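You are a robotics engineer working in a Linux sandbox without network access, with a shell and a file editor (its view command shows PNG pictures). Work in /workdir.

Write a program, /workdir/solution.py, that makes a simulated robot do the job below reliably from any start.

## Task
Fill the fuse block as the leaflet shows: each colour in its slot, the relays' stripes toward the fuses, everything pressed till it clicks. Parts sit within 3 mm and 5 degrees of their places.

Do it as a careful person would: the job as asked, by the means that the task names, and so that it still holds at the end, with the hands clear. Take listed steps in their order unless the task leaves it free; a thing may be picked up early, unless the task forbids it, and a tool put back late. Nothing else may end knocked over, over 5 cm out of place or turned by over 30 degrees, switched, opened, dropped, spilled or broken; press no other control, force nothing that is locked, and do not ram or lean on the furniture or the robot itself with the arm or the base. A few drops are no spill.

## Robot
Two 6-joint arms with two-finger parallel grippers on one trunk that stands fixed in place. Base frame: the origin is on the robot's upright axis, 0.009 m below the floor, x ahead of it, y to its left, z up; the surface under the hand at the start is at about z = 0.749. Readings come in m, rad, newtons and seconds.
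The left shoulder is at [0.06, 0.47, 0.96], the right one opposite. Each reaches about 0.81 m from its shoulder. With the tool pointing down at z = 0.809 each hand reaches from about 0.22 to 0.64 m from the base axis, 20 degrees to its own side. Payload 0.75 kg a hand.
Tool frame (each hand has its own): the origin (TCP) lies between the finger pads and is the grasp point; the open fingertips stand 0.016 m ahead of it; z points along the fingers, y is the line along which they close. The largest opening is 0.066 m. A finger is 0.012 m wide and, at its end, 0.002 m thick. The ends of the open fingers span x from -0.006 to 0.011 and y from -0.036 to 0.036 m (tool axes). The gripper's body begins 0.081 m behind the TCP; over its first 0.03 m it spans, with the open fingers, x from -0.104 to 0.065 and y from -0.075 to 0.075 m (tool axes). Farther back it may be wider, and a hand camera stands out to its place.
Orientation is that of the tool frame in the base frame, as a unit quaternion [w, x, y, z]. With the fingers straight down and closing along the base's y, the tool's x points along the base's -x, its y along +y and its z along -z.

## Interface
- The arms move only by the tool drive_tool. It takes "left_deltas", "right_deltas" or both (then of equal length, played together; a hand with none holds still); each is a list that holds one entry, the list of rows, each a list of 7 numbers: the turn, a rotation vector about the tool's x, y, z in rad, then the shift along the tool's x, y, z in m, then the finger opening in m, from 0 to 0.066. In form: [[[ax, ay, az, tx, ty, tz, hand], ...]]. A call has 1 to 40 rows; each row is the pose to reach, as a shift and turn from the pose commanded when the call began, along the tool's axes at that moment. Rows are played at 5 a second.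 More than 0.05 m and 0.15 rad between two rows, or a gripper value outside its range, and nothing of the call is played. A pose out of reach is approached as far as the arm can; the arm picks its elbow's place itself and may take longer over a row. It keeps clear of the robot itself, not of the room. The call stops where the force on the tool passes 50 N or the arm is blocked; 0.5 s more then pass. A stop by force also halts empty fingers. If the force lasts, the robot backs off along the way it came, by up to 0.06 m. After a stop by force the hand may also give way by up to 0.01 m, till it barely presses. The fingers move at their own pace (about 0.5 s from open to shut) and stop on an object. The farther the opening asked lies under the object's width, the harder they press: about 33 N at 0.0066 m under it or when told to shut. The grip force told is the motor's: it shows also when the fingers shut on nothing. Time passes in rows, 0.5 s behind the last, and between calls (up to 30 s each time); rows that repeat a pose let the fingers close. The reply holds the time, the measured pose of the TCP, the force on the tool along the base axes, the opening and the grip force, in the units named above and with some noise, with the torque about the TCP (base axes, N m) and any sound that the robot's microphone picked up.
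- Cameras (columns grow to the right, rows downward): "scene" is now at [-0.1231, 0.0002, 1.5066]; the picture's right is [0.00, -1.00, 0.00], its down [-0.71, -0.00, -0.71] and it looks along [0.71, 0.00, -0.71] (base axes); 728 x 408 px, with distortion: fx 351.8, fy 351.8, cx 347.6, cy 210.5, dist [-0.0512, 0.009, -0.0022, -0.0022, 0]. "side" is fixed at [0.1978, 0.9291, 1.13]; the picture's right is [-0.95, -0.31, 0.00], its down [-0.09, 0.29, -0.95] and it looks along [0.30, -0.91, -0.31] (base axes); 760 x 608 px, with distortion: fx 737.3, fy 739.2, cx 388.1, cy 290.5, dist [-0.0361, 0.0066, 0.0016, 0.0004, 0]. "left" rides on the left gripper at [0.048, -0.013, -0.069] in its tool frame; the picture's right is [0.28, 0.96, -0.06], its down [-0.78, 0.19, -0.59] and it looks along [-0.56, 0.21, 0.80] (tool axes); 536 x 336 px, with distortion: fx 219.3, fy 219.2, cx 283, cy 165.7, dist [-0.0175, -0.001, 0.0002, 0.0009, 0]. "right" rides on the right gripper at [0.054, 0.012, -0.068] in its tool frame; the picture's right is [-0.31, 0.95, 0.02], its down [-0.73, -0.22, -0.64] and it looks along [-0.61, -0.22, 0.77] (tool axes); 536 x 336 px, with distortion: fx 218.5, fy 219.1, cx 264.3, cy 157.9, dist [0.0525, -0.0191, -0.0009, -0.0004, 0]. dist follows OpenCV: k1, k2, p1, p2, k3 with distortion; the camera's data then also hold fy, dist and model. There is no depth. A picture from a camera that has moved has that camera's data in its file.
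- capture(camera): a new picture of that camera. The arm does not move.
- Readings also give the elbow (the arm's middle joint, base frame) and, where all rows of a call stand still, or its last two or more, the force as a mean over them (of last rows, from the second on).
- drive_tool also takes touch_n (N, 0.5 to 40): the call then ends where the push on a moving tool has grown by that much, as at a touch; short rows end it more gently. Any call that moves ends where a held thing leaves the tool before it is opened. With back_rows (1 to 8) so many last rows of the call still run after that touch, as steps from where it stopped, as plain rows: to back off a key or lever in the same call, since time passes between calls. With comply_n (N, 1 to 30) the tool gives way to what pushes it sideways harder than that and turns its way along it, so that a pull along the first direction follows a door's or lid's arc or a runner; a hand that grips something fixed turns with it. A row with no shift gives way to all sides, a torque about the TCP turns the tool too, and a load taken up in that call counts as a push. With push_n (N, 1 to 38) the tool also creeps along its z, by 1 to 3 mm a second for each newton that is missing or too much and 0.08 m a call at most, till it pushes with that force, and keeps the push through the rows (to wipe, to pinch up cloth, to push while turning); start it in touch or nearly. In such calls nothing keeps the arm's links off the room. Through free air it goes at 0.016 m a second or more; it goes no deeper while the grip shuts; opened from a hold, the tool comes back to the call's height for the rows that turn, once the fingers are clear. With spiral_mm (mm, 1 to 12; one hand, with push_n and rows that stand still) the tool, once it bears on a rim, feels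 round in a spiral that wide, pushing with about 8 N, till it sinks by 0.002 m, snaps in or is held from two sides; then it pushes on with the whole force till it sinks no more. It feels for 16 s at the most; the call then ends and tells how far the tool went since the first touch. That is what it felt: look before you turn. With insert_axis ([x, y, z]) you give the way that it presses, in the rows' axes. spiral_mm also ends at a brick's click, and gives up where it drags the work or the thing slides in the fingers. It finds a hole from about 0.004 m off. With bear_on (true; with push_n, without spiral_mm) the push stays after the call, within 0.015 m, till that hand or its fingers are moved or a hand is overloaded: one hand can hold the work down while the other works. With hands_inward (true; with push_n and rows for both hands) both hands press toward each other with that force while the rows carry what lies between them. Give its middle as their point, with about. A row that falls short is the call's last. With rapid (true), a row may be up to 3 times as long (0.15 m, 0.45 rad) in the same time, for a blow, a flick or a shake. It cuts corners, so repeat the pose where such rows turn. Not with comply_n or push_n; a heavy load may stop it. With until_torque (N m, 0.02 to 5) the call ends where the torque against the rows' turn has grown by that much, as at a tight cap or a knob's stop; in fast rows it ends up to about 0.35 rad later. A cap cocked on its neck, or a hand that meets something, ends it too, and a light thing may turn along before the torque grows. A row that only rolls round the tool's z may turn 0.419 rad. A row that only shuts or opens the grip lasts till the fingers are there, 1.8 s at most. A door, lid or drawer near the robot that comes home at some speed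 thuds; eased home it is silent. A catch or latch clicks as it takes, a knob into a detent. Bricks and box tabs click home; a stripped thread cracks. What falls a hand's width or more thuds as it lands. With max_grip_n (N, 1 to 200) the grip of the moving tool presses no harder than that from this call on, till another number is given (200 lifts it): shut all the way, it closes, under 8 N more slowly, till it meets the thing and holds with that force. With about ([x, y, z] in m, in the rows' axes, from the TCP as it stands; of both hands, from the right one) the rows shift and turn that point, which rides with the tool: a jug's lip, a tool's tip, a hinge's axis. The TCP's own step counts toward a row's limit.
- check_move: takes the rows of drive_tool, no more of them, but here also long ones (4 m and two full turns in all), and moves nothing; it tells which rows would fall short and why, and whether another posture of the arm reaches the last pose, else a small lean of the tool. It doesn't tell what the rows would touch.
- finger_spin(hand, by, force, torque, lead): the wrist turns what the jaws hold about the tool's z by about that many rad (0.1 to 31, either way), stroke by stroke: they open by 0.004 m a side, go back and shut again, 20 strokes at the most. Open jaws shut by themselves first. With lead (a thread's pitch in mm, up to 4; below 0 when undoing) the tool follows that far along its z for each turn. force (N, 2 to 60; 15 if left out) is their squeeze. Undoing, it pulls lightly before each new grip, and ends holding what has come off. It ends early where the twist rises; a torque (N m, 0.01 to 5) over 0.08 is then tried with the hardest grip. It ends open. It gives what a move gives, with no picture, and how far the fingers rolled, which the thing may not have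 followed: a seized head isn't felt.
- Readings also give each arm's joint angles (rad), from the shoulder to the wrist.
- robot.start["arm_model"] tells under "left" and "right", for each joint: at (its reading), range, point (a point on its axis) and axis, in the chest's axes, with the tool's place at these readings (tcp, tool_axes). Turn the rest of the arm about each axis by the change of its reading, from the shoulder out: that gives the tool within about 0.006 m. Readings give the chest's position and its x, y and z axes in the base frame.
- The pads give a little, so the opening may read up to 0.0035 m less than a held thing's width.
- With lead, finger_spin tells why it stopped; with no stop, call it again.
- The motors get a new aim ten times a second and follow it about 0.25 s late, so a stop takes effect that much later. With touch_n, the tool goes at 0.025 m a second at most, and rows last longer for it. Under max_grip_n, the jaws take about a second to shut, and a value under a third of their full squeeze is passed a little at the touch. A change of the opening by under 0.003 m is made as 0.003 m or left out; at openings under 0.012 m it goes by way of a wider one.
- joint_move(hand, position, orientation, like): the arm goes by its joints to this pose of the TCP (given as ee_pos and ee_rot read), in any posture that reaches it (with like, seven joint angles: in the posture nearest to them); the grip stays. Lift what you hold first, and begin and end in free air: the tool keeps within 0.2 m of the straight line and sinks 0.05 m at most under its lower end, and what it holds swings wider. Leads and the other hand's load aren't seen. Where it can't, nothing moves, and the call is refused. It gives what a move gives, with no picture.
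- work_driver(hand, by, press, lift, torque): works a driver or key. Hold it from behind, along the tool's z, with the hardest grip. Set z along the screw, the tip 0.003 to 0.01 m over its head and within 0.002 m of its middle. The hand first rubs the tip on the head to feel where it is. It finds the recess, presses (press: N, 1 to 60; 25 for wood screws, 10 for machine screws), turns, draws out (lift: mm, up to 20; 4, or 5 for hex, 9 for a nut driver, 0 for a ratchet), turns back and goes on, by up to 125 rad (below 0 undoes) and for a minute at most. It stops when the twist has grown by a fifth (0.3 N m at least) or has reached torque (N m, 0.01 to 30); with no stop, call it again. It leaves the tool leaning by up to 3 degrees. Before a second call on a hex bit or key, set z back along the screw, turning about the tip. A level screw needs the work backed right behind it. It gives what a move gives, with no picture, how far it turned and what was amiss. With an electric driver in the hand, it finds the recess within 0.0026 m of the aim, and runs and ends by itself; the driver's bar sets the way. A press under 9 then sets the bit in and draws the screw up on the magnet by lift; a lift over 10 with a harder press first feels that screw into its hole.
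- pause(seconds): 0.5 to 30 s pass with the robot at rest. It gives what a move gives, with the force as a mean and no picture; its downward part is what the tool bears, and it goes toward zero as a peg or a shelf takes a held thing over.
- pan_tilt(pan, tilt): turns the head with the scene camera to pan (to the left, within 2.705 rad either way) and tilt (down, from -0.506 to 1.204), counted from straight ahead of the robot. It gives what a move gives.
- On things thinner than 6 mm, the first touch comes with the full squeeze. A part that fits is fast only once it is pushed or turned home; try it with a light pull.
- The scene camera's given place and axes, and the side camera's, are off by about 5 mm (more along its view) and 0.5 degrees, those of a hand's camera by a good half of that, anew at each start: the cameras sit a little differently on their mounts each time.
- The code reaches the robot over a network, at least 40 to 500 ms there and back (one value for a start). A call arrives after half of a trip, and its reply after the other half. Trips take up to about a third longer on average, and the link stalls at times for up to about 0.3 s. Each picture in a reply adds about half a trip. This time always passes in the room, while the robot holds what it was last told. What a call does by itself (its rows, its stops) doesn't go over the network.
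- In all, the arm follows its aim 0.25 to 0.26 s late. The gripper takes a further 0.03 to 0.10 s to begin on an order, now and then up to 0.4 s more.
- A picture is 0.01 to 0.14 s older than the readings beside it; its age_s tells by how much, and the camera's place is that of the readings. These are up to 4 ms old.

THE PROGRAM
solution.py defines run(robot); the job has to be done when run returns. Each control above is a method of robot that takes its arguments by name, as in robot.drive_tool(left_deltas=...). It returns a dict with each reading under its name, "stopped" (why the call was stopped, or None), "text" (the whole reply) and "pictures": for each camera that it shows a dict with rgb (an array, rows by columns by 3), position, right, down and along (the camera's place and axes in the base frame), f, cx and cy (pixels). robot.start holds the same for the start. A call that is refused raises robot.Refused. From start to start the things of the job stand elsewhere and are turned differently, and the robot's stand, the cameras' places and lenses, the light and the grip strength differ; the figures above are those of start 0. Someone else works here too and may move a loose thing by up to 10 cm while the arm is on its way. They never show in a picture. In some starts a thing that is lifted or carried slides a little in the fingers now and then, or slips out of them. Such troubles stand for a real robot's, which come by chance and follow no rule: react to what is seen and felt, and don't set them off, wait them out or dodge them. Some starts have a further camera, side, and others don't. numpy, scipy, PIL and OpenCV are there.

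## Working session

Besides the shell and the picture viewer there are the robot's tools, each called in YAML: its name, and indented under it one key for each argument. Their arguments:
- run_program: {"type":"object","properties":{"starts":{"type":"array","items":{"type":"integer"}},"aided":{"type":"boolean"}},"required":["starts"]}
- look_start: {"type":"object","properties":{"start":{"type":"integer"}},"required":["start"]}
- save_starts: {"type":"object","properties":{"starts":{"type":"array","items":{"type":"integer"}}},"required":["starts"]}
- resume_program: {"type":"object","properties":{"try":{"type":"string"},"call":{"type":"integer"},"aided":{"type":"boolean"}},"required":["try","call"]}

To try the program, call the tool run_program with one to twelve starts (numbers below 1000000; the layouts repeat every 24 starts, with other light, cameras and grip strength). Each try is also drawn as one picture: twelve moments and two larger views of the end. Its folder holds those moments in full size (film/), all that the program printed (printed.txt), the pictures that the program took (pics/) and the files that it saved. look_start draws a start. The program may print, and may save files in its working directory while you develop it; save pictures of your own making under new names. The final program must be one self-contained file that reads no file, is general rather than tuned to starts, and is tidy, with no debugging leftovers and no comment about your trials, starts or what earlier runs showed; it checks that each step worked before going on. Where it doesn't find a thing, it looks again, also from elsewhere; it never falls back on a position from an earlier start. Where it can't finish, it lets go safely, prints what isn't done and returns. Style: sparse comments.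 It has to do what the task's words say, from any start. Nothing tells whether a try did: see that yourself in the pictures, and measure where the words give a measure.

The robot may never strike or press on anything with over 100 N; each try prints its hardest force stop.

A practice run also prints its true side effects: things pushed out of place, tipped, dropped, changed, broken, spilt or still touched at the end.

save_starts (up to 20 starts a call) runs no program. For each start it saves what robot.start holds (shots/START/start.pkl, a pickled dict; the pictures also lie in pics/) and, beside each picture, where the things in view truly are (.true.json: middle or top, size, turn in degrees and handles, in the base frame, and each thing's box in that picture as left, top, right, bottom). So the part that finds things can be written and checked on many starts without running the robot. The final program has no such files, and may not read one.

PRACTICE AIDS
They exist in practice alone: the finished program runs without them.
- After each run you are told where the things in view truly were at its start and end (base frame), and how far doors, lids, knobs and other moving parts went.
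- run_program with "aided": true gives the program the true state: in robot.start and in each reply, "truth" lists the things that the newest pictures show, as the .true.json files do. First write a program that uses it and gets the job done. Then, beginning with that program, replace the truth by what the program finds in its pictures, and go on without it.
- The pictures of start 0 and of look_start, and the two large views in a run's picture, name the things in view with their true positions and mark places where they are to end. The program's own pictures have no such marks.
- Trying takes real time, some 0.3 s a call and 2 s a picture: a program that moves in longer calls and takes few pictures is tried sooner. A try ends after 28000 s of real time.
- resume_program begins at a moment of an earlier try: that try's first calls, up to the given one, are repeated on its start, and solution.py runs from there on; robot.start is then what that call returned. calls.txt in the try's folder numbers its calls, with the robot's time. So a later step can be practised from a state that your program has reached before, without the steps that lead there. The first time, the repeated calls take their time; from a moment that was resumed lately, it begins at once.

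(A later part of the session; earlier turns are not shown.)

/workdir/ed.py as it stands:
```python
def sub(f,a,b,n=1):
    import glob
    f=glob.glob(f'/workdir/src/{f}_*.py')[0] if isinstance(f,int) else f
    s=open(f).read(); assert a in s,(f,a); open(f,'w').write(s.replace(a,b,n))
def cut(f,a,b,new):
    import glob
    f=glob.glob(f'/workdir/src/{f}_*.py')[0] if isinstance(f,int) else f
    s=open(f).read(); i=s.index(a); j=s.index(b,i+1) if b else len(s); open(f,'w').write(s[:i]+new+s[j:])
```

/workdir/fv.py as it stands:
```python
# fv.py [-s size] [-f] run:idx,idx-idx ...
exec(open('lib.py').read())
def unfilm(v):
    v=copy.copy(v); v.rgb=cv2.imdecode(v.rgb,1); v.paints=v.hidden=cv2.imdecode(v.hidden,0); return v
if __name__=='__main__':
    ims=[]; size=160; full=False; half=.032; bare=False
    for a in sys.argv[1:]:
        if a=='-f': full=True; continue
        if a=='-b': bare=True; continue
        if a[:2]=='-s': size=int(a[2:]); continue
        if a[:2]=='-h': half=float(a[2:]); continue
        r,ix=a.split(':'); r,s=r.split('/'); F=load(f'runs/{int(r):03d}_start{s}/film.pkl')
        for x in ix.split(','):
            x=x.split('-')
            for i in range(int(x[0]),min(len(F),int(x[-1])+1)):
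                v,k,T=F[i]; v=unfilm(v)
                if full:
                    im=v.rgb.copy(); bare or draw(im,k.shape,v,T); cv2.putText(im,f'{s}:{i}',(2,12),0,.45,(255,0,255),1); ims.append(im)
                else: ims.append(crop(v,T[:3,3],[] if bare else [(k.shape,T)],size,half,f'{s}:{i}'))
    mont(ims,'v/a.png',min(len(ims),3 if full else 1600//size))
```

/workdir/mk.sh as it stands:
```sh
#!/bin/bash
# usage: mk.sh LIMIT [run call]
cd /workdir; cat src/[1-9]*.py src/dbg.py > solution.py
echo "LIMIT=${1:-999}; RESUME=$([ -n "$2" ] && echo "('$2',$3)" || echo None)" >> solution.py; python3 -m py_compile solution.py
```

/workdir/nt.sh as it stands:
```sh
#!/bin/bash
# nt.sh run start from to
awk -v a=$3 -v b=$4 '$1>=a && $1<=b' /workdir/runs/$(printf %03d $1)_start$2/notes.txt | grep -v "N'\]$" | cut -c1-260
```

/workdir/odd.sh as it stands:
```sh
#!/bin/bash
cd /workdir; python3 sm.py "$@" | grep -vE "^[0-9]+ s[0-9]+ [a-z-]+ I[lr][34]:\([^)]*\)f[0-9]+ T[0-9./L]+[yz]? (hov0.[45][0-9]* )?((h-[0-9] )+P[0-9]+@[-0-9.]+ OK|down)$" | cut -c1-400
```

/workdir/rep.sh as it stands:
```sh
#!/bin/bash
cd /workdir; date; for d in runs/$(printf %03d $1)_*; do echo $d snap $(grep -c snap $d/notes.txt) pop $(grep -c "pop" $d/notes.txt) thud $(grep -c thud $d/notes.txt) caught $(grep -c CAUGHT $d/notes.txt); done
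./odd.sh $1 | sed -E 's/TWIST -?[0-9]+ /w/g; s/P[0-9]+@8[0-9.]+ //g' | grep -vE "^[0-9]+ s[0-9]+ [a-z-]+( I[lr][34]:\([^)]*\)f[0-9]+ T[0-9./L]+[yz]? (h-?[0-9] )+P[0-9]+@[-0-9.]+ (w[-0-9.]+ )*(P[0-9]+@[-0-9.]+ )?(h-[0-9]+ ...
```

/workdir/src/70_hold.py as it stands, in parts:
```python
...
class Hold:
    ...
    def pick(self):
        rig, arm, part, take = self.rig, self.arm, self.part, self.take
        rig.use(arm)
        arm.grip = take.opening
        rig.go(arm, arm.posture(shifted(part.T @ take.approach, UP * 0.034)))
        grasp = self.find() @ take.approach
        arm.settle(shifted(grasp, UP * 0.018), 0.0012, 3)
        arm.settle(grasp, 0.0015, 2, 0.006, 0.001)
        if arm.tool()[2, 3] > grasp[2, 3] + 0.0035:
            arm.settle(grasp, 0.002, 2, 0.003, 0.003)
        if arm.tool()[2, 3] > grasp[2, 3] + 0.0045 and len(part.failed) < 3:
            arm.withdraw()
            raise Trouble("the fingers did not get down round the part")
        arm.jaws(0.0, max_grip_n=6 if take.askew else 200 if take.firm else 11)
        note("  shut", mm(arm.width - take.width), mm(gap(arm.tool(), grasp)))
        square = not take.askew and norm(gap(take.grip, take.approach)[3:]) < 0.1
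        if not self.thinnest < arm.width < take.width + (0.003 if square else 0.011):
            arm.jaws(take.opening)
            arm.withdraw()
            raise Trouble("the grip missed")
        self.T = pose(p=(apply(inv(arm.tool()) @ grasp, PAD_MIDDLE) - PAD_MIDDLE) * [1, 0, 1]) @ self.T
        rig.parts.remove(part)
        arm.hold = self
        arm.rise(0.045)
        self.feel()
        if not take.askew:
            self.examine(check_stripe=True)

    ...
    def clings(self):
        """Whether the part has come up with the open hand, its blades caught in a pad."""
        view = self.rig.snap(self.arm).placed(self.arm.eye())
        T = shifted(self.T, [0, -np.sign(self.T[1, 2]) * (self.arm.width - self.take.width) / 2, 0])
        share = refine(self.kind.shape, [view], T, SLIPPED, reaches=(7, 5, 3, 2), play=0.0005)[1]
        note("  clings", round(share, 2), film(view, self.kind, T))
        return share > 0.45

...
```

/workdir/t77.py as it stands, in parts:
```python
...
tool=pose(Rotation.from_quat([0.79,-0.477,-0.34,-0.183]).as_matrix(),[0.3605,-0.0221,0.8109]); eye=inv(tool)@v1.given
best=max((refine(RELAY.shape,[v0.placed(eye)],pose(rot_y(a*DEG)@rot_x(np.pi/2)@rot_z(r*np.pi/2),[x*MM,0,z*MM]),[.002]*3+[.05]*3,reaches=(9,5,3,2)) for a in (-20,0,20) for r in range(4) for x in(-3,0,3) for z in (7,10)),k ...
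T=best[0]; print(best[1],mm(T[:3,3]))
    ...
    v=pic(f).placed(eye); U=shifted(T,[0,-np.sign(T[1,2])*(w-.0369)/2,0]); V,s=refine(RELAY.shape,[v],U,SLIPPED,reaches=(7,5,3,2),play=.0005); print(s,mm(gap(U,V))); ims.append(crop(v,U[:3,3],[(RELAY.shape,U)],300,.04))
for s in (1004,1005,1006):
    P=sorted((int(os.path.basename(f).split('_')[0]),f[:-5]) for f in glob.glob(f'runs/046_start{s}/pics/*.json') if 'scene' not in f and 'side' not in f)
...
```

View /workdir/v/a.png

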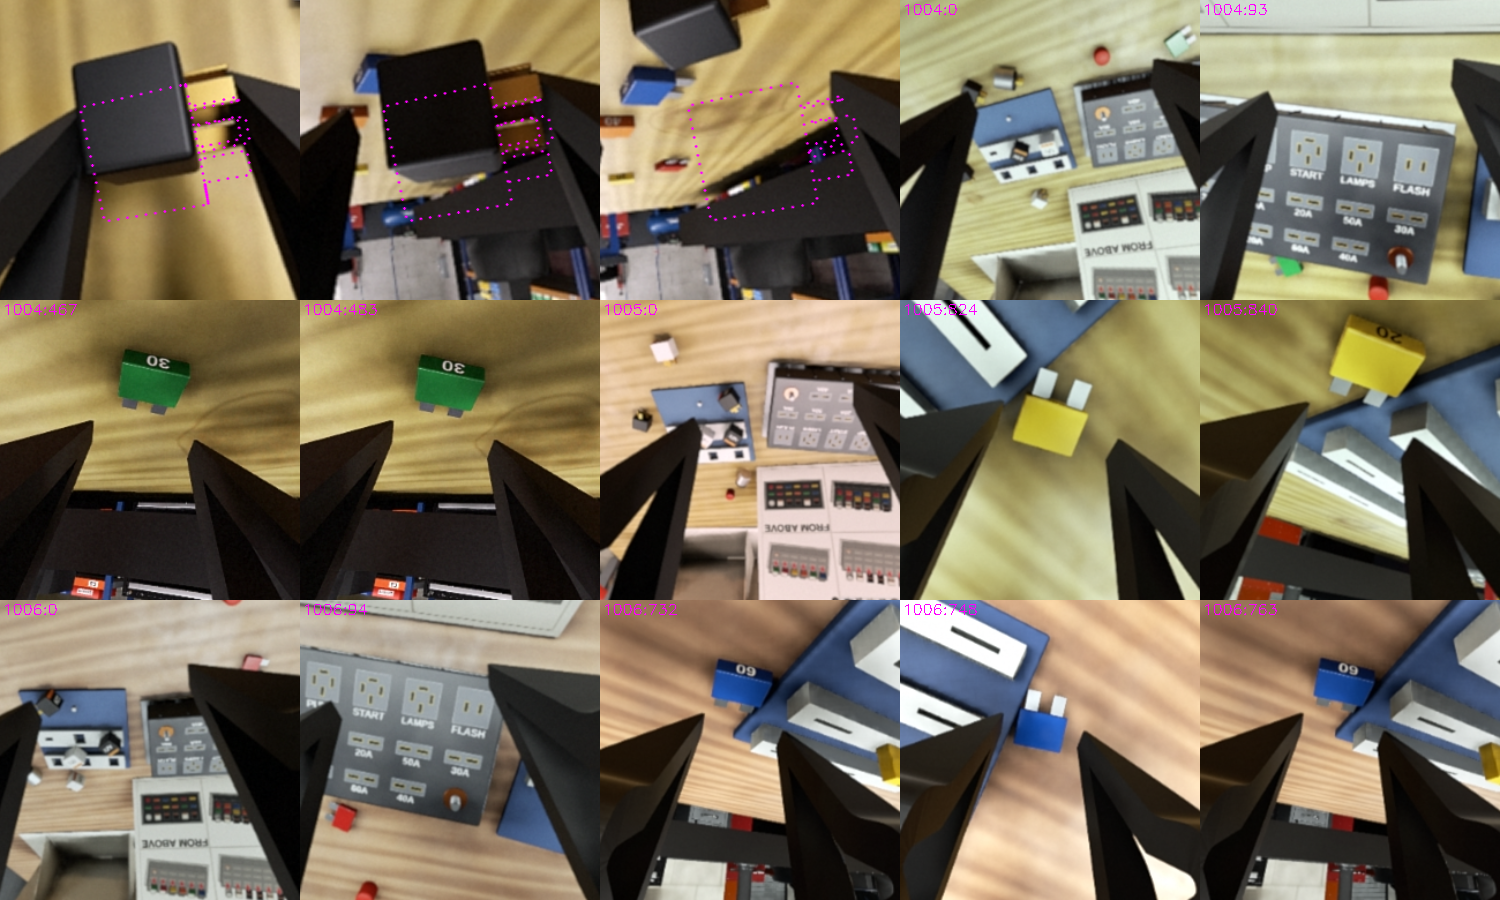

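```bash
cd /workdir && python3 - <<'EOF'
from ed import *
sub(70,"grasp[2, 3] + 0.0045 and","grasp[2, 3] + 0.006 and")
sub('t77.py',"for z in (7,10)","for z in (13,15,17)")
sub('t77.py',"for s in (1004,1005,1006)","for s in ()")
sub('t77.py',"for a in (-20,0,20)","for a in range(-50,51,10)")
EOF
python3 t77.py; ./mk.sh 80
```

```text
0.49826031620595923 [ 1.6 -3.6 15. ]
0.4685824109086207 [ 0.  -1.5  0.   1.6  8.6  1.8]
0.2190737039661267 [ 0.1 -2.1 -0.   4.3 -1.3 11.9]
```

```bash
cd /workdir && python3 - <<'EOF'
from ed import *
sub(70,"return share > 0.45","return share > 0.42")
EOF
./mk.sh 80; grep -n "0.006 and len\|share > 0.42" solution.py
```

```text
1687:        if arm.tool()[2, 3] > grasp[2, 3] + 0.006 and len(part.failed) < 3:
1771:        return share > 0.42
```

run_program:
  starts: [1001,1007,1008,1009,1010,1011]

```text
start 1001: the program ran to its end; ended at 1418 s after 839 calls; force stops 0; side effects: none; picture: runs/050_start1001/film.png
truly, at the start (base frame, m): fuse block middle [0.501, 0.01, 0.772], turned -82.0 degrees; cube relay middle [0.689, -0.32, 0.752], turned 163.0 degrees; cube relay middle [0.471, 0.335, 0.766], turned -83.0 degrees; cube relay middle [0.478, 0.28, 0.766], turned -83.0 degrees; cube relay middle [0.397, -0.121, 0.752], turned -11.0 degrees; cube relay middle [0.571, -0.352, 0.752], turned 3.0 degrees; flasher can middle [0.407, -0.216, 0.753], turned 77.0 degrees; blade fuse middle [0.338, 0.07, 0.742], turned 84.0 degrees; blade fuse middle [0.522, 0.476, 0.742], turned -100.0 degrees; blade fuse middle [0.356, 0.137, 0.742], turned -1.0 degrees; blade fuse middle [0.684, 0.38, 0.742], turned 5.0 degrees; blade fuse middle [0.277, 0.256, 0.742], turned 166.0 degrees; blade fuse middle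 [0.446, 0.412, 0.742], turned 98.0 degrees; blade fuse middle [0.525, -0.251, 0.765], turned -89.0 degrees; blade fuse middle [0.569, -0.25, 0.765], turned -89.0 degrees; blade fuse middle [0.323, 0.322, 0.742], turned 11.0 degrees
truly, at the end (base frame, m): fuse block middle [0.501, 0.01, 0.772], turned -82.0 degrees; cube relay middle [0.526, 0.127, 0.795], turned -81.0 degrees; cube relay middle [0.532, 0.082, 0.795], turned -82.0 degrees; cube relay middle [0.538, 0.037, 0.795], turned -82.0 degrees; cube relay middle [0.543, -0.007, 0.796], turned -83.0 degrees; cube relay middle [0.55, -0.052, 0.795], turned -82.0 degrees; flasher can middle [0.555, -0.097, 0.798], turned -83.0 degrees; blade fuse middle [0.48, 0.121, 0.793], turned 98.0 degrees; blade fuse middle [0.51, -0.103, 0.793], turned 98.0 degrees; blade fuse middle [0.492, 0.032, 0.793], turned 98.0 degrees; blade fuse middle [0.445, 0.116, 0.793], turned 98.0 degrees; blade fuse middle [0.451, 0.072, 0.793], turned 98.0 degrees; blade fuse middle [0.486, 0.076, 0.793], turned 98.0 degrees; blade fuse middle [0.498, -0.014, 0.793], turned -82.0 degrees; blade fuse middle [0.504, -0.058, 0.793], turned -82.0 degrees; blade fuse middle [0.456, 0.027, 0.793], turned 98.0 degrees
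A step failed: the part is not where it was seen
18 of 18 parts are seated.
steps 27

start 1007: the program ran to its end; ended at 1442 s after 855 calls; force stops 0; side effects: none; picture: runs/050_start1007/film.png
truly, at the start (base frame, m): fuse block middle [0.564, 0.026, 0.782], turned -93.0 degrees; cube relay middle [0.628, -0.359, 0.762], turned 171.0 degrees; cube relay middle [0.559, -0.255, 0.777], turned 37.0 degrees; cube relay middle [0.555, -0.2, 0.777], turned -34.0 degrees; cube relay middle [0.667, -0.282, 0.766], turned 23.0 degrees; cube relay middle [0.502, -0.293, 0.77], turned 19.0 degrees; flasher can middle [0.448, -0.279, 0.763], turned -160.0 degrees; blade fuse middle [0.66, 0.33, 0.753], turned -20.0 degrees; blade fuse middle [0.386, 0.113, 0.753], turned 47.0 degrees; blade fuse middle [0.349, 0.268, 0.753], turned 130.0 degrees; blade fuse middle [0.515, 0.436, 0.753], turned -156.0 degrees; blade fuse middle [0.363, 0.374, 0.753], turned 105.0 degrees; blade fuse middle [0.425, 0.425, 0.753], turned 84.0 degrees; blade fuse middle [0.48, 0.287, 0.775], turned -80.0 degrees; blade fuse middle [0.524, 0.295, 0.775], turned -80.0 degrees; blade fuse middle [0.567, 0.422, 0.753], turned -100.0 degrees
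truly, at the end (base frame, m): fuse block middle [0.564, 0.026, 0.782], turned -93.0 degrees; cube relay middle [0.603, 0.001, 0.806], turned -93.0 degrees; cube relay middle [0.6, -0.044, 0.806], turned -93.0 degrees; cube relay middle [0.605, 0.046, 0.806], turned -94.0 degrees; cube relay middle [0.61, 0.136, 0.806], turned -93.0 degrees; cube relay middle [0.608, 0.091, 0.806], turned -93.0 degrees; flasher can middle [0.598, -0.089, 0.809], turned -93.0 degrees; blade fuse middle [0.521, 0.006, 0.804], turned 87.0 degrees; blade fuse middle [0.552, -0.087, 0.803], turned 87.0 degrees; blade fuse middle [0.519, -0.039, 0.803], turned 87.0 degrees; blade fuse middle [0.557, 0.004, 0.803], turned 87.0 degrees; blade fuse middle [0.554, -0.042, 0.803], turned 87.0 degrees; blade fuse middle [0.562, 0.094, 0.803], turned 87.0 degrees; blade fuse middle [0.523, 0.051, 0.803], turned 87.0 degrees; blade fuse middle [0.526, 0.096, 0.803], turned -93.0 degrees; blade fuse middle [0.528, 0.141, 0.803], turned 87.0 degrees
18 of 18 parts are seated.
steps 26

start 1008: the program ran to its end; ended at 1544 s after 918 calls; force stops 0; side effects: none; picture: runs/050_start1008/film.png
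truly, at the start (base frame, m): fuse block middle [0.497, 0.038, 0.783], turned -88.0 degrees; cube relay middle [0.457, -0.374, 0.763], turned 73.0 degrees; cube relay middle [0.469, 0.372, 0.777], turned 151.0 degrees; cube relay middle [0.478, 0.318, 0.777], turned 45.0 degrees; cube relay middle [0.377, -0.257, 0.763], turned 149.0 degrees; cube relay middle [0.522, -0.134, 0.763], turned -33.0 degrees; flasher can middle [0.652, -0.326, 0.764], turned 25.0 degrees; blade fuse middle [0.515, 0.453, 0.753], turned 159.0 degrees; blade fuse middle [0.351, 0.414, 0.753], turned 6.0 degrees; blade fuse middle [0.681, 0.342, 0.753], turned 148.0 degrees; blade fuse middle [0.406, 0.205, 0.757], turned 85.0 degrees; blade fuse middle [0.387, 0.043, 0.753], turned -170.0 degrees; blade fuse middle [0.543, 0.214, 0.753], turned 173.0 degrees; blade fuse middle [0.517, -0.293, 0.776], turned -92.0 degrees; blade fuse middle [0.49, -0.285, 0.774], turned 99.0 degrees; blade fuse middle [0.709, 0.283, 0.753], turned 21.0 degrees
truly, at the end (base frame, m): fuse block middle [0.497, 0.038, 0.783], turned -88.0 degrees; cube relay middle [0.533, 0.152, 0.807], turned -88.0 degrees; cube relay middle [0.534, 0.107, 0.807], turned -87.0 degrees; cube relay middle [0.536, 0.062, 0.807], turned -86.0 degrees; cube relay middle [0.537, 0.017, 0.807], turned -89.0 degrees; cube relay middle [0.539, -0.028, 0.807], turned -88.0 degrees; flasher can middle [0.541, -0.073, 0.81], turned -90.0 degrees; blade fuse middle [0.487, 0.151, 0.804], turned 92.0 degrees; blade fuse middle [0.488, 0.106, 0.804], turned 92.0 degrees; blade fuse middle [0.457, -0.031, 0.804], turned 92.0 degrees; blade fuse middle [0.454, 0.059, 0.804], turned 92.0 degrees; blade fuse middle [0.452, 0.104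, 0.804], turned 92.0 degrees; blade fuse middle [0.495, -0.075, 0.804], turned 92.0 degrees; blade fuse middle [0.492, 0.015, 0.804], turned -88.0 degrees; blade fuse middle [0.493, -0.03, 0.804], turned -88.0 degrees; blade fuse middle [0.451, 0.149, 0.804], turned 92.0 degrees
18 of 18 parts are seated.
steps 29

start 1009: the program ran to its end; ended at 1366 s after 781 calls; force stops 0; side effects: none; picture: runs/050_start1009/film.png
truly, at the start (base frame, m): fuse block middle [0.467, 0.027, 0.767], turned -108.0 degrees; cube relay middle [0.511, -0.395, 0.747], turned -164.0 degrees; cube relay middle [0.511, -0.243, 0.761], turned -80.0 degrees; cube relay middle [0.51, -0.188, 0.761], turned -92.0 degrees; cube relay middle [0.564, -0.387, 0.747], turned 154.0 degrees; cube relay middle [0.62, -0.222, 0.75], turned 30.0 degrees; flasher can middle [0.389, -0.256, 0.748], turned -34.0 degrees; blade fuse middle [0.585, 0.481, 0.737], turned -50.0 degrees; blade fuse middle [0.407, 0.294, 0.737], turned 160.0 degrees; blade fuse middle [0.676, 0.413, 0.737], turned -153.0 degrees; blade fuse middle [0.485, 0.414, 0.737], turned -23.0 degrees; blade fuse middle [0.59, 0.417, 0.737], turned 100.0 degrees; blade fuse middle [0.73, 0.351, 0.737], turned -156.0 degrees; blade fuse middle [0.533, 0.336, 0.76], turned -157.0 degrees; blade fuse middle [0.556, 0.293, 0.76], turned -91.0 degrees; blade fuse middle [0.512, 0.461, 0.737], turned 58.0 degrees
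truly, at the end (base frame, m): fuse block middle [0.468, 0.027, 0.767], turned -108.0 degrees; cube relay middle [0.541, 0.121, 0.791], turned -108.0 degrees; cube relay middle [0.527, 0.078, 0.791], turned -108.0 degrees; cube relay middle [0.499, -0.007, 0.791], turned -108.0 degrees; cube relay middle [0.513, 0.036, 0.791], turned -108.0 degrees; cube relay middle [0.485, -0.05, 0.791], turned -109.0 degrees; flasher can middle [0.471, -0.093, 0.794], turned -109.0 degrees; blade fuse middle [0.421, 0.019, 0.788], turned 72.0 degrees; blade fuse middle [0.483, 0.093, 0.788], turned 72.0 degrees; blade fuse middle [0.407, -0.024, 0.788], turned 72.0 degrees; blade fuse middle [0.463, 0.147, 0.788], turned 72.0 degrees; blade fuse middle [0.449, 0.104, 0.788], turned 72.0 degrees; blade fuse middle [0.427, -0.079, 0.788], turned 72.0 degrees; blade fuse middle [0.455, 0.007, 0.788], turned 72.0 degrees; blade fuse middle [0.441, -0.035, 0.788], turned -108.0 degrees; blade fuse middle [0.435, 0.062, 0.788], turned 72.0 degrees
18 of 18 parts are seated.
steps 25

start 1010: the program ran to its end; ended at 1379 s after 795 calls; force stops 0; side effects: none; picture: runs/050_start1010/film.png
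truly, at the start (base frame, m): fuse block middle [0.495, -0.103, 0.782], turned -99.0 degrees; cube relay middle [0.344, -0.284, 0.762], turned 123.0 degrees; cube relay middle [0.445, -0.376, 0.777], turned 27.0 degrees; cube relay middle [0.456, -0.322, 0.777], turned -101.0 degrees; cube relay middle [0.367, -0.486, 0.762], turned 85.0 degrees; cube relay middle [0.363, -0.228, 0.762], turned -57.0 degrees; flasher can middle [0.239, -0.418, 0.763], turned -175.0 degrees; blade fuse middle [0.416, 0.289, 0.752], turned 61.0 degrees; blade fuse middle [0.718, 0.255, 0.752], turned -50.0 degrees; blade fuse middle [0.497, 0.335, 0.752], turned 136.0 degrees; blade fuse middle [0.621, 0.309, 0.752], turned 169.0 degrees; blade fuse middle [0.431, 0.116, 0.755], turned -121.0 degrees; blade fuse middle [0.595, 0.251, 0.758], turned -152.0 degrees; blade fuse middle [0.521, 0.166, 0.775], turned -99.0 degrees; blade fuse middle [0.565, 0.159, 0.775], turned -99.0 degrees; blade fuse middle [0.303, -0.06, 0.752], turned -82.0 degrees
truly, at the end (base frame, m): fuse block middle [0.495, -0.103, 0.782], turned -99.0 degrees; cube relay middle [0.531, -0.132, 0.806], turned -100.0 degrees; cube relay middle [0.524, -0.176, 0.806], turned -100.0 degrees; cube relay middle [0.538, -0.087, 0.806], turned -98.0 degrees; cube relay middle [0.552, 0.002, 0.806], turned -99.0 degrees; cube relay middle [0.545, -0.043, 0.806], turned -100.0 degrees; flasher can middle [0.517, -0.22, 0.809], turned -100.0 degrees; blade fuse middle [0.45, -0.119, 0.803], turned 81.0 degrees; blade fuse middle [0.471, -0.213, 0.803], turned 81.0 degrees; blade fuse middle [0.443, -0.163, 0.803], turned 81.0 degrees; blade fuse middle [0.457, -0.074, 0.803], turned 81.0 degrees; blade fuse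 middle [0.478, -0.169, 0.803], turned 81.0 degrees; blade fuse middle [0.5, -0.035, 0.803], turned 81.0 degrees; blade fuse middle [0.471, 0.015, 0.803], turned -99.0 degrees; blade fuse middle [0.464, -0.029, 0.803], turned -99.0 degrees; blade fuse middle [0.485, -0.124, 0.803], turned 81.0 degrees
18 of 18 parts are seated.
steps 24

start 1011: the program ran to its end; ended at 1307 s after 788 calls; force stops 0; side effects: none; picture: runs/050_start1011/film.png
truly, at the start (base frame, m): fuse block middle [0.498, -0.033, 0.769], turned -103.0 degrees; cube relay middle [0.394, -0.38, 0.749], turned 34.0 degrees; cube relay middle [0.501, 0.254, 0.764], turned -85.0 degrees; cube relay middle [0.525, 0.319, 0.764], turned -148.0 degrees; cube relay middle [0.439, 0.308, 0.757], turned 121.0 degrees; cube relay middle [0.663, -0.28, 0.749], turned -37.0 degrees; flasher can middle [0.373, -0.309, 0.75], turned -142.0 degrees; blade fuse middle [0.345, 0.107, 0.739], turned -7.0 degrees; blade fuse middle [0.512, 0.423, 0.739], turned -40.0 degrees; blade fuse middle [0.268, 0.264, 0.739], turned 73.0 degrees; blade fuse middle [0.402, 0.364, 0.739], turned 135.0 degrees; blade fuse middle [0.294, -0.018, 0.739], turned -32.0 degrees; blade fuse middle [0.56, 0.146, 0.739], turned 67.0 degrees; blade fuse middle [0.48, -0.308, 0.762], turned -90.0 degrees; blade fuse middle [0.524, -0.308, 0.762], turned -90.0 degrees; blade fuse middle [0.685, 0.321, 0.739], turned 162.0 degrees
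truly, at the end (base frame, m): fuse block middle [0.498, -0.033, 0.769], turned -103.0 degrees; cube relay middle [0.542, -0.021, 0.793], turned -102.0 degrees; cube relay middle [0.552, 0.023, 0.793], turned -104.0 degrees; cube relay middle [0.562, 0.067, 0.793], turned -104.0 degrees; cube relay middle [0.531, -0.065, 0.793], turned -104.0 degrees; cube relay middle [0.521, -0.108, 0.793], turned -103.0 degrees; flasher can middle [0.511, -0.152, 0.796], turned -103.0 degrees; blade fuse middle [0.518, 0.078, 0.79], turned 77.0 degrees; blade fuse middle [0.507, 0.034, 0.79], turned 77.0 degrees; blade fuse middle [0.497, -0.01, 0.79], turned 77.0 degrees; blade fuse middle [0.462, -0.002, 0.79], turned 77.0 degrees; blade fuse middle [0.472, 0.042, 0.79], turned 77.0 degrees; blade fuse middle [0.466, -0.142, 0.79], turned 77.0 degrees; blade fuse middle [0.487, -0.054, 0.79], turned 77.0 degrees; blade fuse middle [0.476, -0.098, 0.79], turned 77.0 degrees; blade fuse middle [0.482, 0.086, 0.79], turned 77.0 degrees
18 of 18 parts are seated.
steps 24
```

```bash
cd /workdir && ./rep.sh 50 | cut -c1-300; grep -h clings runs/050_*/notes.txt | awk '{printf "%s ", $4}'
```

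```text
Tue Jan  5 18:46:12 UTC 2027
runs/050_start1001 snap 18 pop 0 thud 0 caught 0
runs/050_start1007 snap 18 pop 0 thud 0 caught 0
runs/050_start1008 snap 18 pop 0 thud 0 caught 0
runs/050_start1009 snap 18 pop 0 thud 0 caught 0
runs/050_start1010 snap 18 pop 0 thud 0 caught 0
runs/050_start1011 snap 18 pop 0 thud 0 caught 0
## runs/050_start1001 824 1390.1 ==== seat 0 relay black cpu 232 wall 1864 rss 456
154 s4 whi-relay Ir3:(0.57,-0.35,t91,w0.90)f16 T9.6/21/70 hov0.08 TROUBLE the part is not where it was seen
162 s4 whi-relay Ir3:white-relay(0.57,-0.35,t91,w0.90)>Nonef20 stock
704 s13 red-fuse tight way -8.0 Il3:(0.28,0.27,t90,w0.92)f140 T1.4/30/60 h-2 h-2 P33@0.5 OK
## runs/050_start1007 840 1414.9 ==== seat 0 relay black cpu 263 wall 1894 rss 470
134 s3 bla-relay Ir3:(0.27,0.00,t90,w0.96)f12 T7.8/40/50 h-2 h-1 h-2 P20@10.0 w8.4 w7.8 h-4 FAILED h-2 h-3 w5.7 w5.1 P33@4.6 h-7 TAMP 0.78 f23 TAMPED False [ 2.1 3.1 -0.7] TAMP 0.84 f24 TAMPED True [-3.2 2.1 -2. ] OK
## runs/050_start1008 903 1515.8 ==== seat 0 relay black cpu 278 wall 2065 rss 545
441 s11 gre-fuse Ir3:(0.27,-0.00,t90,w0.92)f84 T1.4/52/38 b0 h-3 P27@0.3 OK
724 s12 yel-fuse Il5:(0.71,0.28,t90,w0.88)f145 T17.6/47/135/L7 down
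801 s17 red-cap Ir5:(0.36,-0.10,t0,w0.36)f164 stock stock
826 s17 red-cap stock
## runs/050_start1009 766 1334.9 ==== seat 0 relay black cpu 248 wall 1809 rss 448
142 s2 bla-relay Ir3:black-relay(0.51,-0.39,t90,w0.89)>Nonef14 stock stock
268 s4 whi-relay Ir3:(0.27,0.00,t90,w0.92)f42 T5.9/27/60/L4 stripes h-2 h-4 P27@1.2 OK
## runs/050_start1010 782 1359.3 ==== seat 0 relay black cpu 197 wall 1823 rss 442
514 s11 gre-fuse Ir3:(0.27,0.00,t90,w0.90)f94 T1.9/30/60 b0 h-3 P27@0.3 OK
## runs/050_start1011 773 1278.5 ==== seat 0 relay black cpu 216 wall 1797 rss 444
743 s17 red-cap Ir5:(0.69,-0.36,t0,w0.94)f146 T0.7/44/44 h-7 P20@1.2 OK
0.21 0.18 0.12 0.1 0.07 0.07 0.09 0.28 0.17 0.34 0.23 0.11 0.09 0.24 
```

```bash
cd /workdir && ./nt.sh 50 1008 801 903 | grep -v "settle\|withdraw\|tray" | cut -c1-220; python3 fv.py -s200 -h.035 50/1008:164-178
```

```text
801 1334.9 SEATED 12
801 1334.9 ==== seat 17 cap red cpu 233 wall 1821 rss 459
801 1334.9  plan 0.8 0 red-cap(0.36,-0.10,t0,w0.93)
812 1363.1  inspect right 5 red-cap(0.36,-0.10,t0,w0.93) -> red-cap(0.36,-0.10,t0,w0.36) [0.3 0.1 5.6] 0.39 9 f164 f165 f166 f167 f168
812 1363.1 stock
826 1380.3 outline 0.59 [-0.7  0.4 -0.9  0.   0.   2.1]
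826 1380.3 stock
826 1380.3 ==== seat 17 cap red cpu 255 wall 1878 rss 531
873 1453.4 outline 0.59 [-0.6  0.5 -0.9  0.   0.   0.9]
873 1453.4 stock red-cap(0.37,-0.01,t0,w0.91)
873 1453.4 ==== seat 17 cap red cpu 270 wall 1955 rss 545
873 1453.4  plan 0.8 0 red-cap(0.37,-0.01,t0,w0.91)
879 1478.2  inspect right 3 red-cap(0.37,-0.01,t0,w0.91) -> red-cap(0.37,-0.01,t0,w0.93) [-0.3  0.1 -1. ] 0.96 8 f169 f170 f171
879 1478.2  take 0.8 tilt 44 44 lean 0  [0. 0. 1.] 22.0 35.0
881 1481.7   hover 0.89 [ 0.2 -0.3 -0.2] f172
885 1487.1   shut -2.1 [-0.3 -0.1 -0.3  3.2 -5.4  1.2]
887 1489.1   held 0.83 [ 0.3 -0.2  0.1] [ 0. -0.  0.] f173
889 1495.8   held 0.82 [ 0.1 -0.   0. ] [ 0. -0.  0.] f174
889 1495.8   block 3 0.3 [-0.1  0.   0.   2.8]
891 1497.7   held 0.78 [-0.   0.1 -0. ] [-0.  0. -0.] f175
891 1497.7   block 5 0.9 [ 0.1 -0.2 -0.   1.7]
894 1502.4   height -0.2 [-1.8  1.1] False
895 1507.0   height -5.8 [ 0.1 -0.2] False
896 1508.0   press 12 4.7 [6.3, 6.4, 3.9] 177 False
897 1509.1   press 20 2.0 [3.2, 3.8, 17.1] 175 False
898 1510.1   press 27 1.8 [0.4, 0.8, 25.3] 175 False
899 1511.1    # drive_tool ['heard: snap']
899 1511.1   press 33 0.9 [-0.8, -0.2, 31.7] 174 True
901 1513.0   release 7.0 [4.6 4.4 3.9 3.5 3.1 2.7 2.3 2.1 1.9]
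903 1515.8 SEATED 17
903 1515.8 ==== seat 0 relay black cpu 278 wall 2065 rss 545
```

View /workdir/v/a.png

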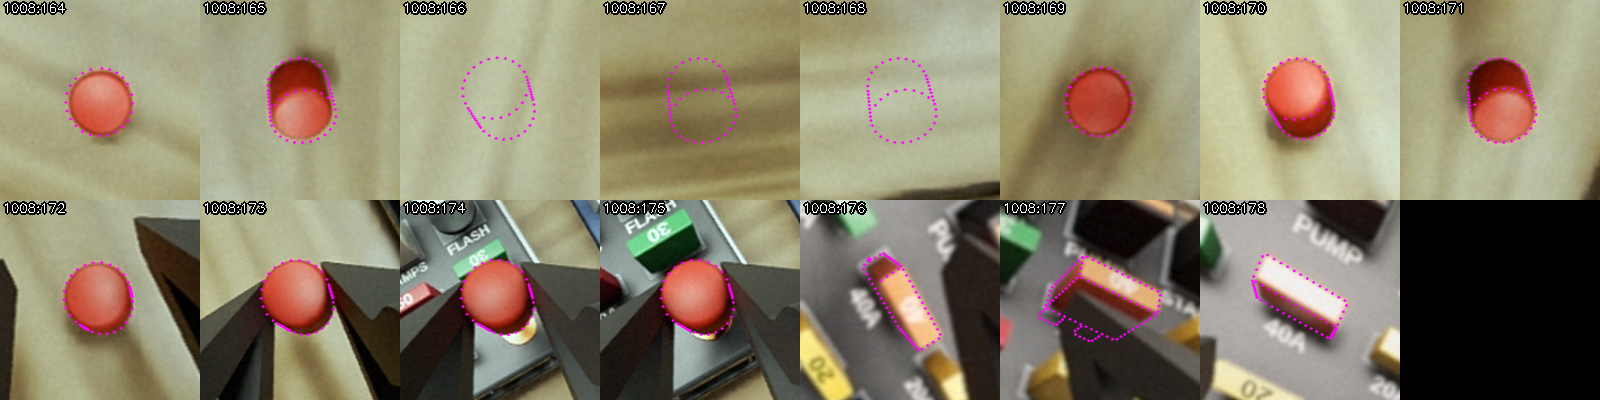

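run_program:
  starts: [1012,1013,1014,1015,1016,1017]

```text
start 1012: the program ran to its end; ended at 2275 s after 1271 calls; force stops 0; side effects: none; picture: runs/051_start1012/film.png
truly, at the start (base frame, m): fuse block middle [0.521, -0.037, 0.783], turned -104.0 degrees; cube relay middle [0.497, -0.466, 0.763], turned 21.0 degrees; cube relay middle [0.472, -0.321, 0.777], turned 73.0 degrees; cube relay middle [0.456, -0.243, 0.777], turned -91.0 degrees; cube relay middle [0.593, -0.385, 0.763], turned 74.0 degrees; cube relay middle [0.597, -0.332, 0.763], turned 22.0 degrees; flasher can middle [0.436, -0.426, 0.764], turned 95.0 degrees; blade fuse middle [0.307, 0.067, 0.753], turned 13.0 degrees; blade fuse middle [0.697, 0.398, 0.753], turned 13.0 degrees; blade fuse middle [0.64, 0.091, 0.756], turned 72.0 degrees; blade fuse middle [0.394, 0.243, 0.753], turned -88.0 degrees; blade fuse middle [0.456, 0.363, 0.753], turned 13.0 degrees; blade fuse middle [0.402, -0.016, 0.753], turned -113.0 degrees; blade fuse middle [0.54, 0.228, 0.776], turned -106.0 degrees; blade fuse middle [0.582, 0.216, 0.776], turned -106.0 degrees; blade fuse middle [0.519, 0.427, 0.753], turned -140.0 degrees
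truly, at the end (base frame, m): fuse block middle [0.521, -0.037, 0.783], turned -104.0 degrees; cube relay middle [0.554, -0.068, 0.806], turned -104.0 degrees; cube relay middle [0.543, -0.112, 0.806], turned -104.0 degrees; cube relay middle [0.587, 0.062, 0.806], turned -104.0 degrees; cube relay middle [0.565, -0.025, 0.806], turned -104.0 degrees; cube relay middle [0.576, 0.019, 0.806], turned -105.0 degrees; flasher can middle [0.532, -0.156, 0.81], turned -104.0 degrees; blade fuse middle [0.474, -0.048, 0.804], turned 76.0 degrees; blade fuse middle [0.532, 0.03, 0.804], turned 76.0 degrees; blade fuse middle [0.64, 0.091, 0.756], turned 72.0 degrees; blade fuse middle [0.509, -0.057, 0.805], turned 76.0 degrees; blade fuse middle [0.498, -0.1, 0.805], turned 76.0 degrees; blade fuse middle [0.487, -0.145, 0.804], turned 76.0 degrees; blade fuse middle [0.508, 0.083, 0.804], turned -104.0 degrees; blade fuse middle [0.497, 0.039, 0.804], turned -104.0 degrees; blade fuse middle [0.486, -0.004, 0.804], turned 76.0 degrees
A step failed: there is no way to grip the part
A step failed: there is no way to grip the part
Not done: the fuse in row 3, place 5.
17 of 18 parts are seated.
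steps 36

start 1013: the program ran to its end; ended at 1608 s after 885 calls; force stops 0; side effects: none; picture: runs/051_start1013/film.png
truly, at the start (base frame, m): fuse block middle [0.535, 0.014, 0.77], turned -85.0 degrees; cube relay middle [0.668, -0.321, 0.75], turned -107.0 degrees; cube relay middle [0.53, -0.219, 0.764], turned -102.0 degrees; cube relay middle [0.528, -0.274, 0.764], turned -132.0 degrees; cube relay middle [0.461, -0.327, 0.758], turned 77.0 degrees; cube relay middle [0.402, -0.292, 0.75], turned -113.0 degrees; flasher can middle [0.595, -0.411, 0.751], turned 131.0 degrees; blade fuse middle [0.488, 0.392, 0.74], turned -83.0 degrees; blade fuse middle [0.682, 0.309, 0.74], turned -152.0 degrees; blade fuse middle [0.346, 0.358, 0.74], turned 36.0 degrees; blade fuse middle [0.312, 0.006, 0.74], turned 101.0 degrees; blade fuse middle [0.609, 0.205, 0.746], turned -165.0 degrees; blade fuse middle [0.527, 0.373, 0.745], turned -104.0 degrees; blade fuse middle [0.498, 0.291, 0.756], turned -83.0 degrees; blade fuse middle [0.521, 0.272, 0.763], turned -81.0 degrees; blade fuse middle [0.644, 0.421, 0.74], turned -170.0 degrees
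truly, at the end (base frame, m): fuse block middle [0.535, 0.014, 0.77], turned -85.0 degrees; cube relay middle [0.573, 0.04, 0.794], turned -86.0 degrees; cube relay middle [0.581, -0.05, 0.794], turned -85.0 degrees; cube relay middle [0.577, -0.005, 0.794], turned -85.0 degrees; cube relay middle [0.564, 0.129, 0.794], turned -85.0 degrees; cube relay middle [0.568, 0.084, 0.794], turned -85.0 degrees; flasher can middle [0.585, -0.095, 0.797], turned -85.0 degrees; blade fuse middle [0.495, -0.012, 0.791], turned 95.0 degrees; blade fuse middle [0.539, -0.099, 0.791], turned 95.0 degrees; blade fuse middle [0.527, 0.036, 0.791], turned 95.0 degrees; blade fuse middle [0.491, 0.032, 0.791], turned 95.0 degrees; blade fuse middle [0.487, 0.077, 0.791], turned 95.0 degrees; blade fuse middle [0.523, 0.081, 0.791], turned 95.0 degrees; blade fuse middle [0.483, 0.122, 0.791], turned -85.0 degrees; blade fuse middle [0.535, -0.054, 0.792], turned -85.0 degrees; blade fuse middle [0.531, -0.009, 0.791], turned 95.0 degrees
18 of 18 parts are seated.
steps 28

start 1014: the program ran to its end; ended at 2317 s after 1206 calls; force stops 4, the hardest at 50 N; side effects: none; picture: runs/051_start1014/film.png
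truly, at the start (base frame, m): fuse block middle [0.538, -0.082, 0.773], turned -90.0 degrees; cube relay middle [0.417, -0.378, 0.761], turned 175.0 degrees; cube relay middle [0.518, -0.291, 0.767], turned -44.0 degrees; cube relay middle [0.509, -0.345, 0.767], turned 119.0 degrees; cube relay middle [0.415, -0.301, 0.758], turned 145.0 degrees; cube relay middle [0.379, -0.249, 0.753], turned 73.0 degrees; flasher can middle [0.622, -0.354, 0.754], turned -23.0 degrees; blade fuse middle [0.593, 0.295, 0.747], turned 65.0 degrees; blade fuse middle [0.561, 0.34, 0.743], turned 2.0 degrees; blade fuse middle [0.499, 0.166, 0.764], turned 94.0 degrees; blade fuse middle [0.694, 0.279, 0.743], turned -152.0 degrees; blade fuse middle [0.373, 0.311, 0.743], turned 89.0 degrees; blade fuse middle [0.559, 0.099, 0.748], turned 68.0 degrees; blade fuse middle [0.53, 0.197, 0.766], turned -94.0 degrees; blade fuse middle [0.573, 0.194, 0.766], turned -94.0 degrees; blade fuse middle [0.402, 0.137, 0.743], turned -15.0 degrees
truly, at the end (base frame, m): fuse block middle [0.359, -0.06, 0.773], turned -41.0 degrees; cube relay middle [0.3, 0.045, 0.797], turned -41.0 degrees; cube relay middle [0.436, -0.074, 0.797], turned -40.0 degrees; cube relay middle [0.368, -0.015, 0.797], turned -43.0 degrees; cube relay middle [0.402, -0.044, 0.797], turned -42.0 degrees; cube relay middle [0.334, 0.015, 0.797], turned -42.0 degrees; flasher can middle [0.469, -0.104, 0.8], turned 137.0 degrees; blade fuse middle [0.27, 0.01, 0.794], turned -41.0 degrees; blade fuse middle [0.304, -0.02, 0.794], turned -41.0 degrees; blade fuse middle [0.338, -0.049, 0.794], turned 139.0 degrees; blade fuse middle [0.694, 0.279, 0.743], turned -152.0 degrees; blade fuse middle [0.373, 0.311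, 0.743], turned 89.0 degrees; blade fuse middle [0.557, 0.098, 0.748], turned 72.0 degrees; blade fuse middle [0.371, -0.079, 0.794], turned -41.0 degrees; blade fuse middle [0.569, 0.195, 0.766], turned -93.0 degrees; blade fuse middle [0.402, 0.137, 0.743], turned -15.0 degrees
A step failed: the part slipped out
A step failed: stopped in row 5 (right hand): the arm was blocked; the commanded pose is now the measured one
cut short
steps 38

start 1015: the program ran to its end; ended at 1769 s after 1021 calls; force stops 0; side effects: none; picture: runs/051_start1015/film.png
truly, at the start (base frame, m): fuse block middle [0.501, 0.124, 0.778], turned -86.0 degrees; cube relay middle [0.724, -0.182, 0.758], turned 177.0 degrees; cube relay middle [0.369, 0.399, 0.766], turned -164.0 degrees; cube relay middle [0.439, 0.439, 0.773], turned -126.0 degrees; cube relay middle [0.403, 0.374, 0.766], turned 74.0 degrees; cube relay middle [0.638, -0.191, 0.758], turned -62.0 degrees; flasher can middle [0.643, -0.257, 0.759], turned 149.0 degrees; blade fuse middle [0.461, 0.482, 0.751], turned -178.0 degrees; blade fuse middle [0.346, 0.188, 0.749], turned -30.0 degrees; blade fuse middle [0.565, -0.193, 0.765], turned 114.0 degrees; blade fuse middle [0.593, 0.371, 0.749], turned -116.0 degrees; blade fuse middle [0.463, 0.55, 0.749], turned 136.0 degrees; blade fuse middle [0.27, 0.319, 0.749], turned 136.0 degrees; blade fuse middle [0.491, -0.14, 0.771], turned -85.0 degrees; blade fuse middle [0.535, -0.137, 0.771], turned -85.0 degrees; blade fuse middle [0.541, 0.476, 0.753], turned -172.0 degrees
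truly, at the end (base frame, m): fuse block middle [0.501, 0.124, 0.778], turned -86.0 degrees; cube relay middle [0.539, 0.149, 0.802], turned -86.0 degrees; cube relay middle [0.536, 0.194, 0.802], turned -88.0 degrees; cube relay middle [0.542, 0.105, 0.803], turned -87.0 degrees; cube relay middle [0.533, 0.239, 0.802], turned -87.0 degrees; cube relay middle [0.546, 0.06, 0.802], turned -86.0 degrees; flasher can middle [0.549, 0.015, 0.805], turned -85.0 degrees; blade fuse middle [0.487, 0.236, 0.799], turned 94.0 degrees; blade fuse middle [0.49, 0.192, 0.8], turned 94.0 degrees; blade fuse middle [0.464, 0.054, 0.799], turned 94.0 degrees; blade fuse middle [0.497, 0.102, 0.8], turned 94.0 degrees; blade fuse middle [0.454, 0.189, 0.8], turned 94.0 degrees; blade fuse middle [0.503, 0.012, 0.8], turned 94.0 degrees; blade fuse middle [0.451, 0.234, 0.8], turned -86.0 degrees; blade fuse middle [0.5, 0.056, 0.799], turned -86.0 degrees; blade fuse middle [0.458, 0.144, 0.799], turned 94.0 degrees
A step failed: the part is not where it was seen
18 of 18 parts are seated.
steps 31

start 1016: the program ran to its end; ended at 1531 s after 846 calls; force stops 0; side effects: none; picture: runs/051_start1016/film.png
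truly, at the start (base frame, m): fuse block middle [0.556, 0.015, 0.772], turned -83.0 degrees; cube relay middle [0.419, -0.143, 0.752], turned 1.0 degrees; cube relay middle [0.56, -0.231, 0.767], turned -78.0 degrees; cube relay middle [0.574, -0.285, 0.767], turned -77.0 degrees; cube relay middle [0.685, -0.234, 0.752], turned 50.0 degrees; cube relay middle [0.75, -0.355, 0.752], turned 1.0 degrees; flasher can middle [0.5, -0.341, 0.761], turned 0.0 degrees; blade fuse middle [0.315, 0.337, 0.743], turned 122.0 degrees; blade fuse middle [0.35, 0.0, 0.743], turned -160.0 degrees; blade fuse middle [0.46, 0.394, 0.743], turned 155.0 degrees; blade fuse middle [0.422, 0.041, 0.743], turned 115.0 degrees; blade fuse middle [0.647, 0.383, 0.743], turned 136.0 degrees; blade fuse middle [0.595, 0.209, 0.751], turned -99.0 degrees; blade fuse middle [0.466, 0.259, 0.765], turned -77.0 degrees; blade fuse middle [0.509, 0.268, 0.765], turned -77.0 degrees; blade fuse middle [0.354, 0.144, 0.743], turned -64.0 degrees
truly, at the end (base frame, m): fuse block middle [0.556, 0.015, 0.772], turned -83.0 degrees; cube relay middle [0.593, 0.042, 0.796], turned -84.0 degrees; cube relay middle [0.604, -0.047, 0.796], turned -83.0 degrees; cube relay middle [0.598, -0.003, 0.797], turned -83.0 degrees; cube relay middle [0.583, 0.131, 0.796], turned -84.0 degrees; cube relay middle [0.588, 0.087, 0.796], turned -84.0 degrees; flasher can middle [0.609, -0.092, 0.799], turned -83.0 degrees; blade fuse middle [0.537, 0.126, 0.793], turned 97.0 degrees; blade fuse middle [0.564, -0.098, 0.793], turned 97.0 degrees; blade fuse middle [0.548, 0.037, 0.794], turned 97.0 degrees; blade fuse middle [0.501, 0.122, 0.793], turned 97.0 degrees; blade fuse middle [0.558, -0.053, 0.794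], turned 97.0 degrees; blade fuse middle [0.542, 0.081, 0.793], turned 97.0 degrees; blade fuse middle [0.553, -0.008, 0.793], turned -83.0 degrees; blade fuse middle [0.507, 0.077, 0.793], turned -83.0 degrees; blade fuse middle [0.512, 0.032, 0.794], turned 97.0 degrees
18 of 18 parts are seated.
steps 27

start 1017: the program ran to its end; ended at 1489 s after 870 calls; force stops 0; side effects: none; picture: runs/051_start1017/film.png
truly, at the start (base frame, m): fuse block middle [0.537, -0.085, 0.779], turned -108.0 degrees; cube relay middle [0.403, -0.411, 0.767], turned -130.0 degrees; cube relay middle [0.475, -0.358, 0.774], turned -120.0 degrees; cube relay middle [0.502, -0.31, 0.774], turned -120.0 degrees; cube relay middle [0.634, -0.334, 0.759], turned -173.0 degrees; cube relay middle [0.562, -0.274, 0.764], turned 65.0 degrees; flasher can middle [0.447, -0.486, 0.76], turned -157.0 degrees; blade fuse middle [0.407, 0.025, 0.75], turned -23.0 degrees; blade fuse middle [0.676, 0.334, 0.75], turned -84.0 degrees; blade fuse middle [0.573, 0.102, 0.75], turned -19.0 degrees; blade fuse middle [0.541, 0.377, 0.75], turned 81.0 degrees; blade fuse middle [0.442, 0.121, 0.75], turned -52.0 degrees; blade fuse middle [0.394, 0.293, 0.75], turned 26.0 degrees; blade fuse middle [0.58, 0.216, 0.772], turned -109.0 degrees; blade fuse middle [0.605, 0.153, 0.772], turned 71.0 degrees; blade fuse middle [0.566, 0.262, 0.77], turned 61.0 degrees
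truly, at the end (base frame, m): fuse block middle [0.531, -0.081, 0.779], turned -108.0 degrees; cube relay middle [0.576, -0.072, 0.803], turned -109.0 degrees; cube relay middle [0.59, -0.029, 0.803], turned -108.0 degrees; cube relay middle [0.604, 0.014, 0.803], turned -107.0 degrees; cube relay middle [0.562, -0.115, 0.803], turned -109.0 degrees; cube relay middle [0.547, -0.157, 0.803], turned -108.0 degrees; flasher can middle [0.533, -0.2, 0.806], turned -108.0 degrees; blade fuse middle [0.484, -0.089, 0.801], turned 72.0 degrees; blade fuse middle [0.49, -0.186, 0.801], turned 72.0 degrees; blade fuse middle [0.469, -0.132, 0.801], turned 72.0 degrees; blade fuse middle [0.518, -0.1, 0.801], turned 72.0 degrees; blade fuse middle [0.504, -0.143, 0.801], turned 72.0 degrees; blade fuse middle [0.546, -0.014, 0.801], turned 72.0 degrees; blade fuse middle [0.526, 0.04, 0.801], turned -108.0 degrees; blade fuse middle [0.512, -0.003, 0.801], turned 72.0 degrees; blade fuse middle [0.498, -0.046, 0.801], turned 72.0 degrees
A step failed: the grip missed
18 of 18 parts are seated.
steps 28
```

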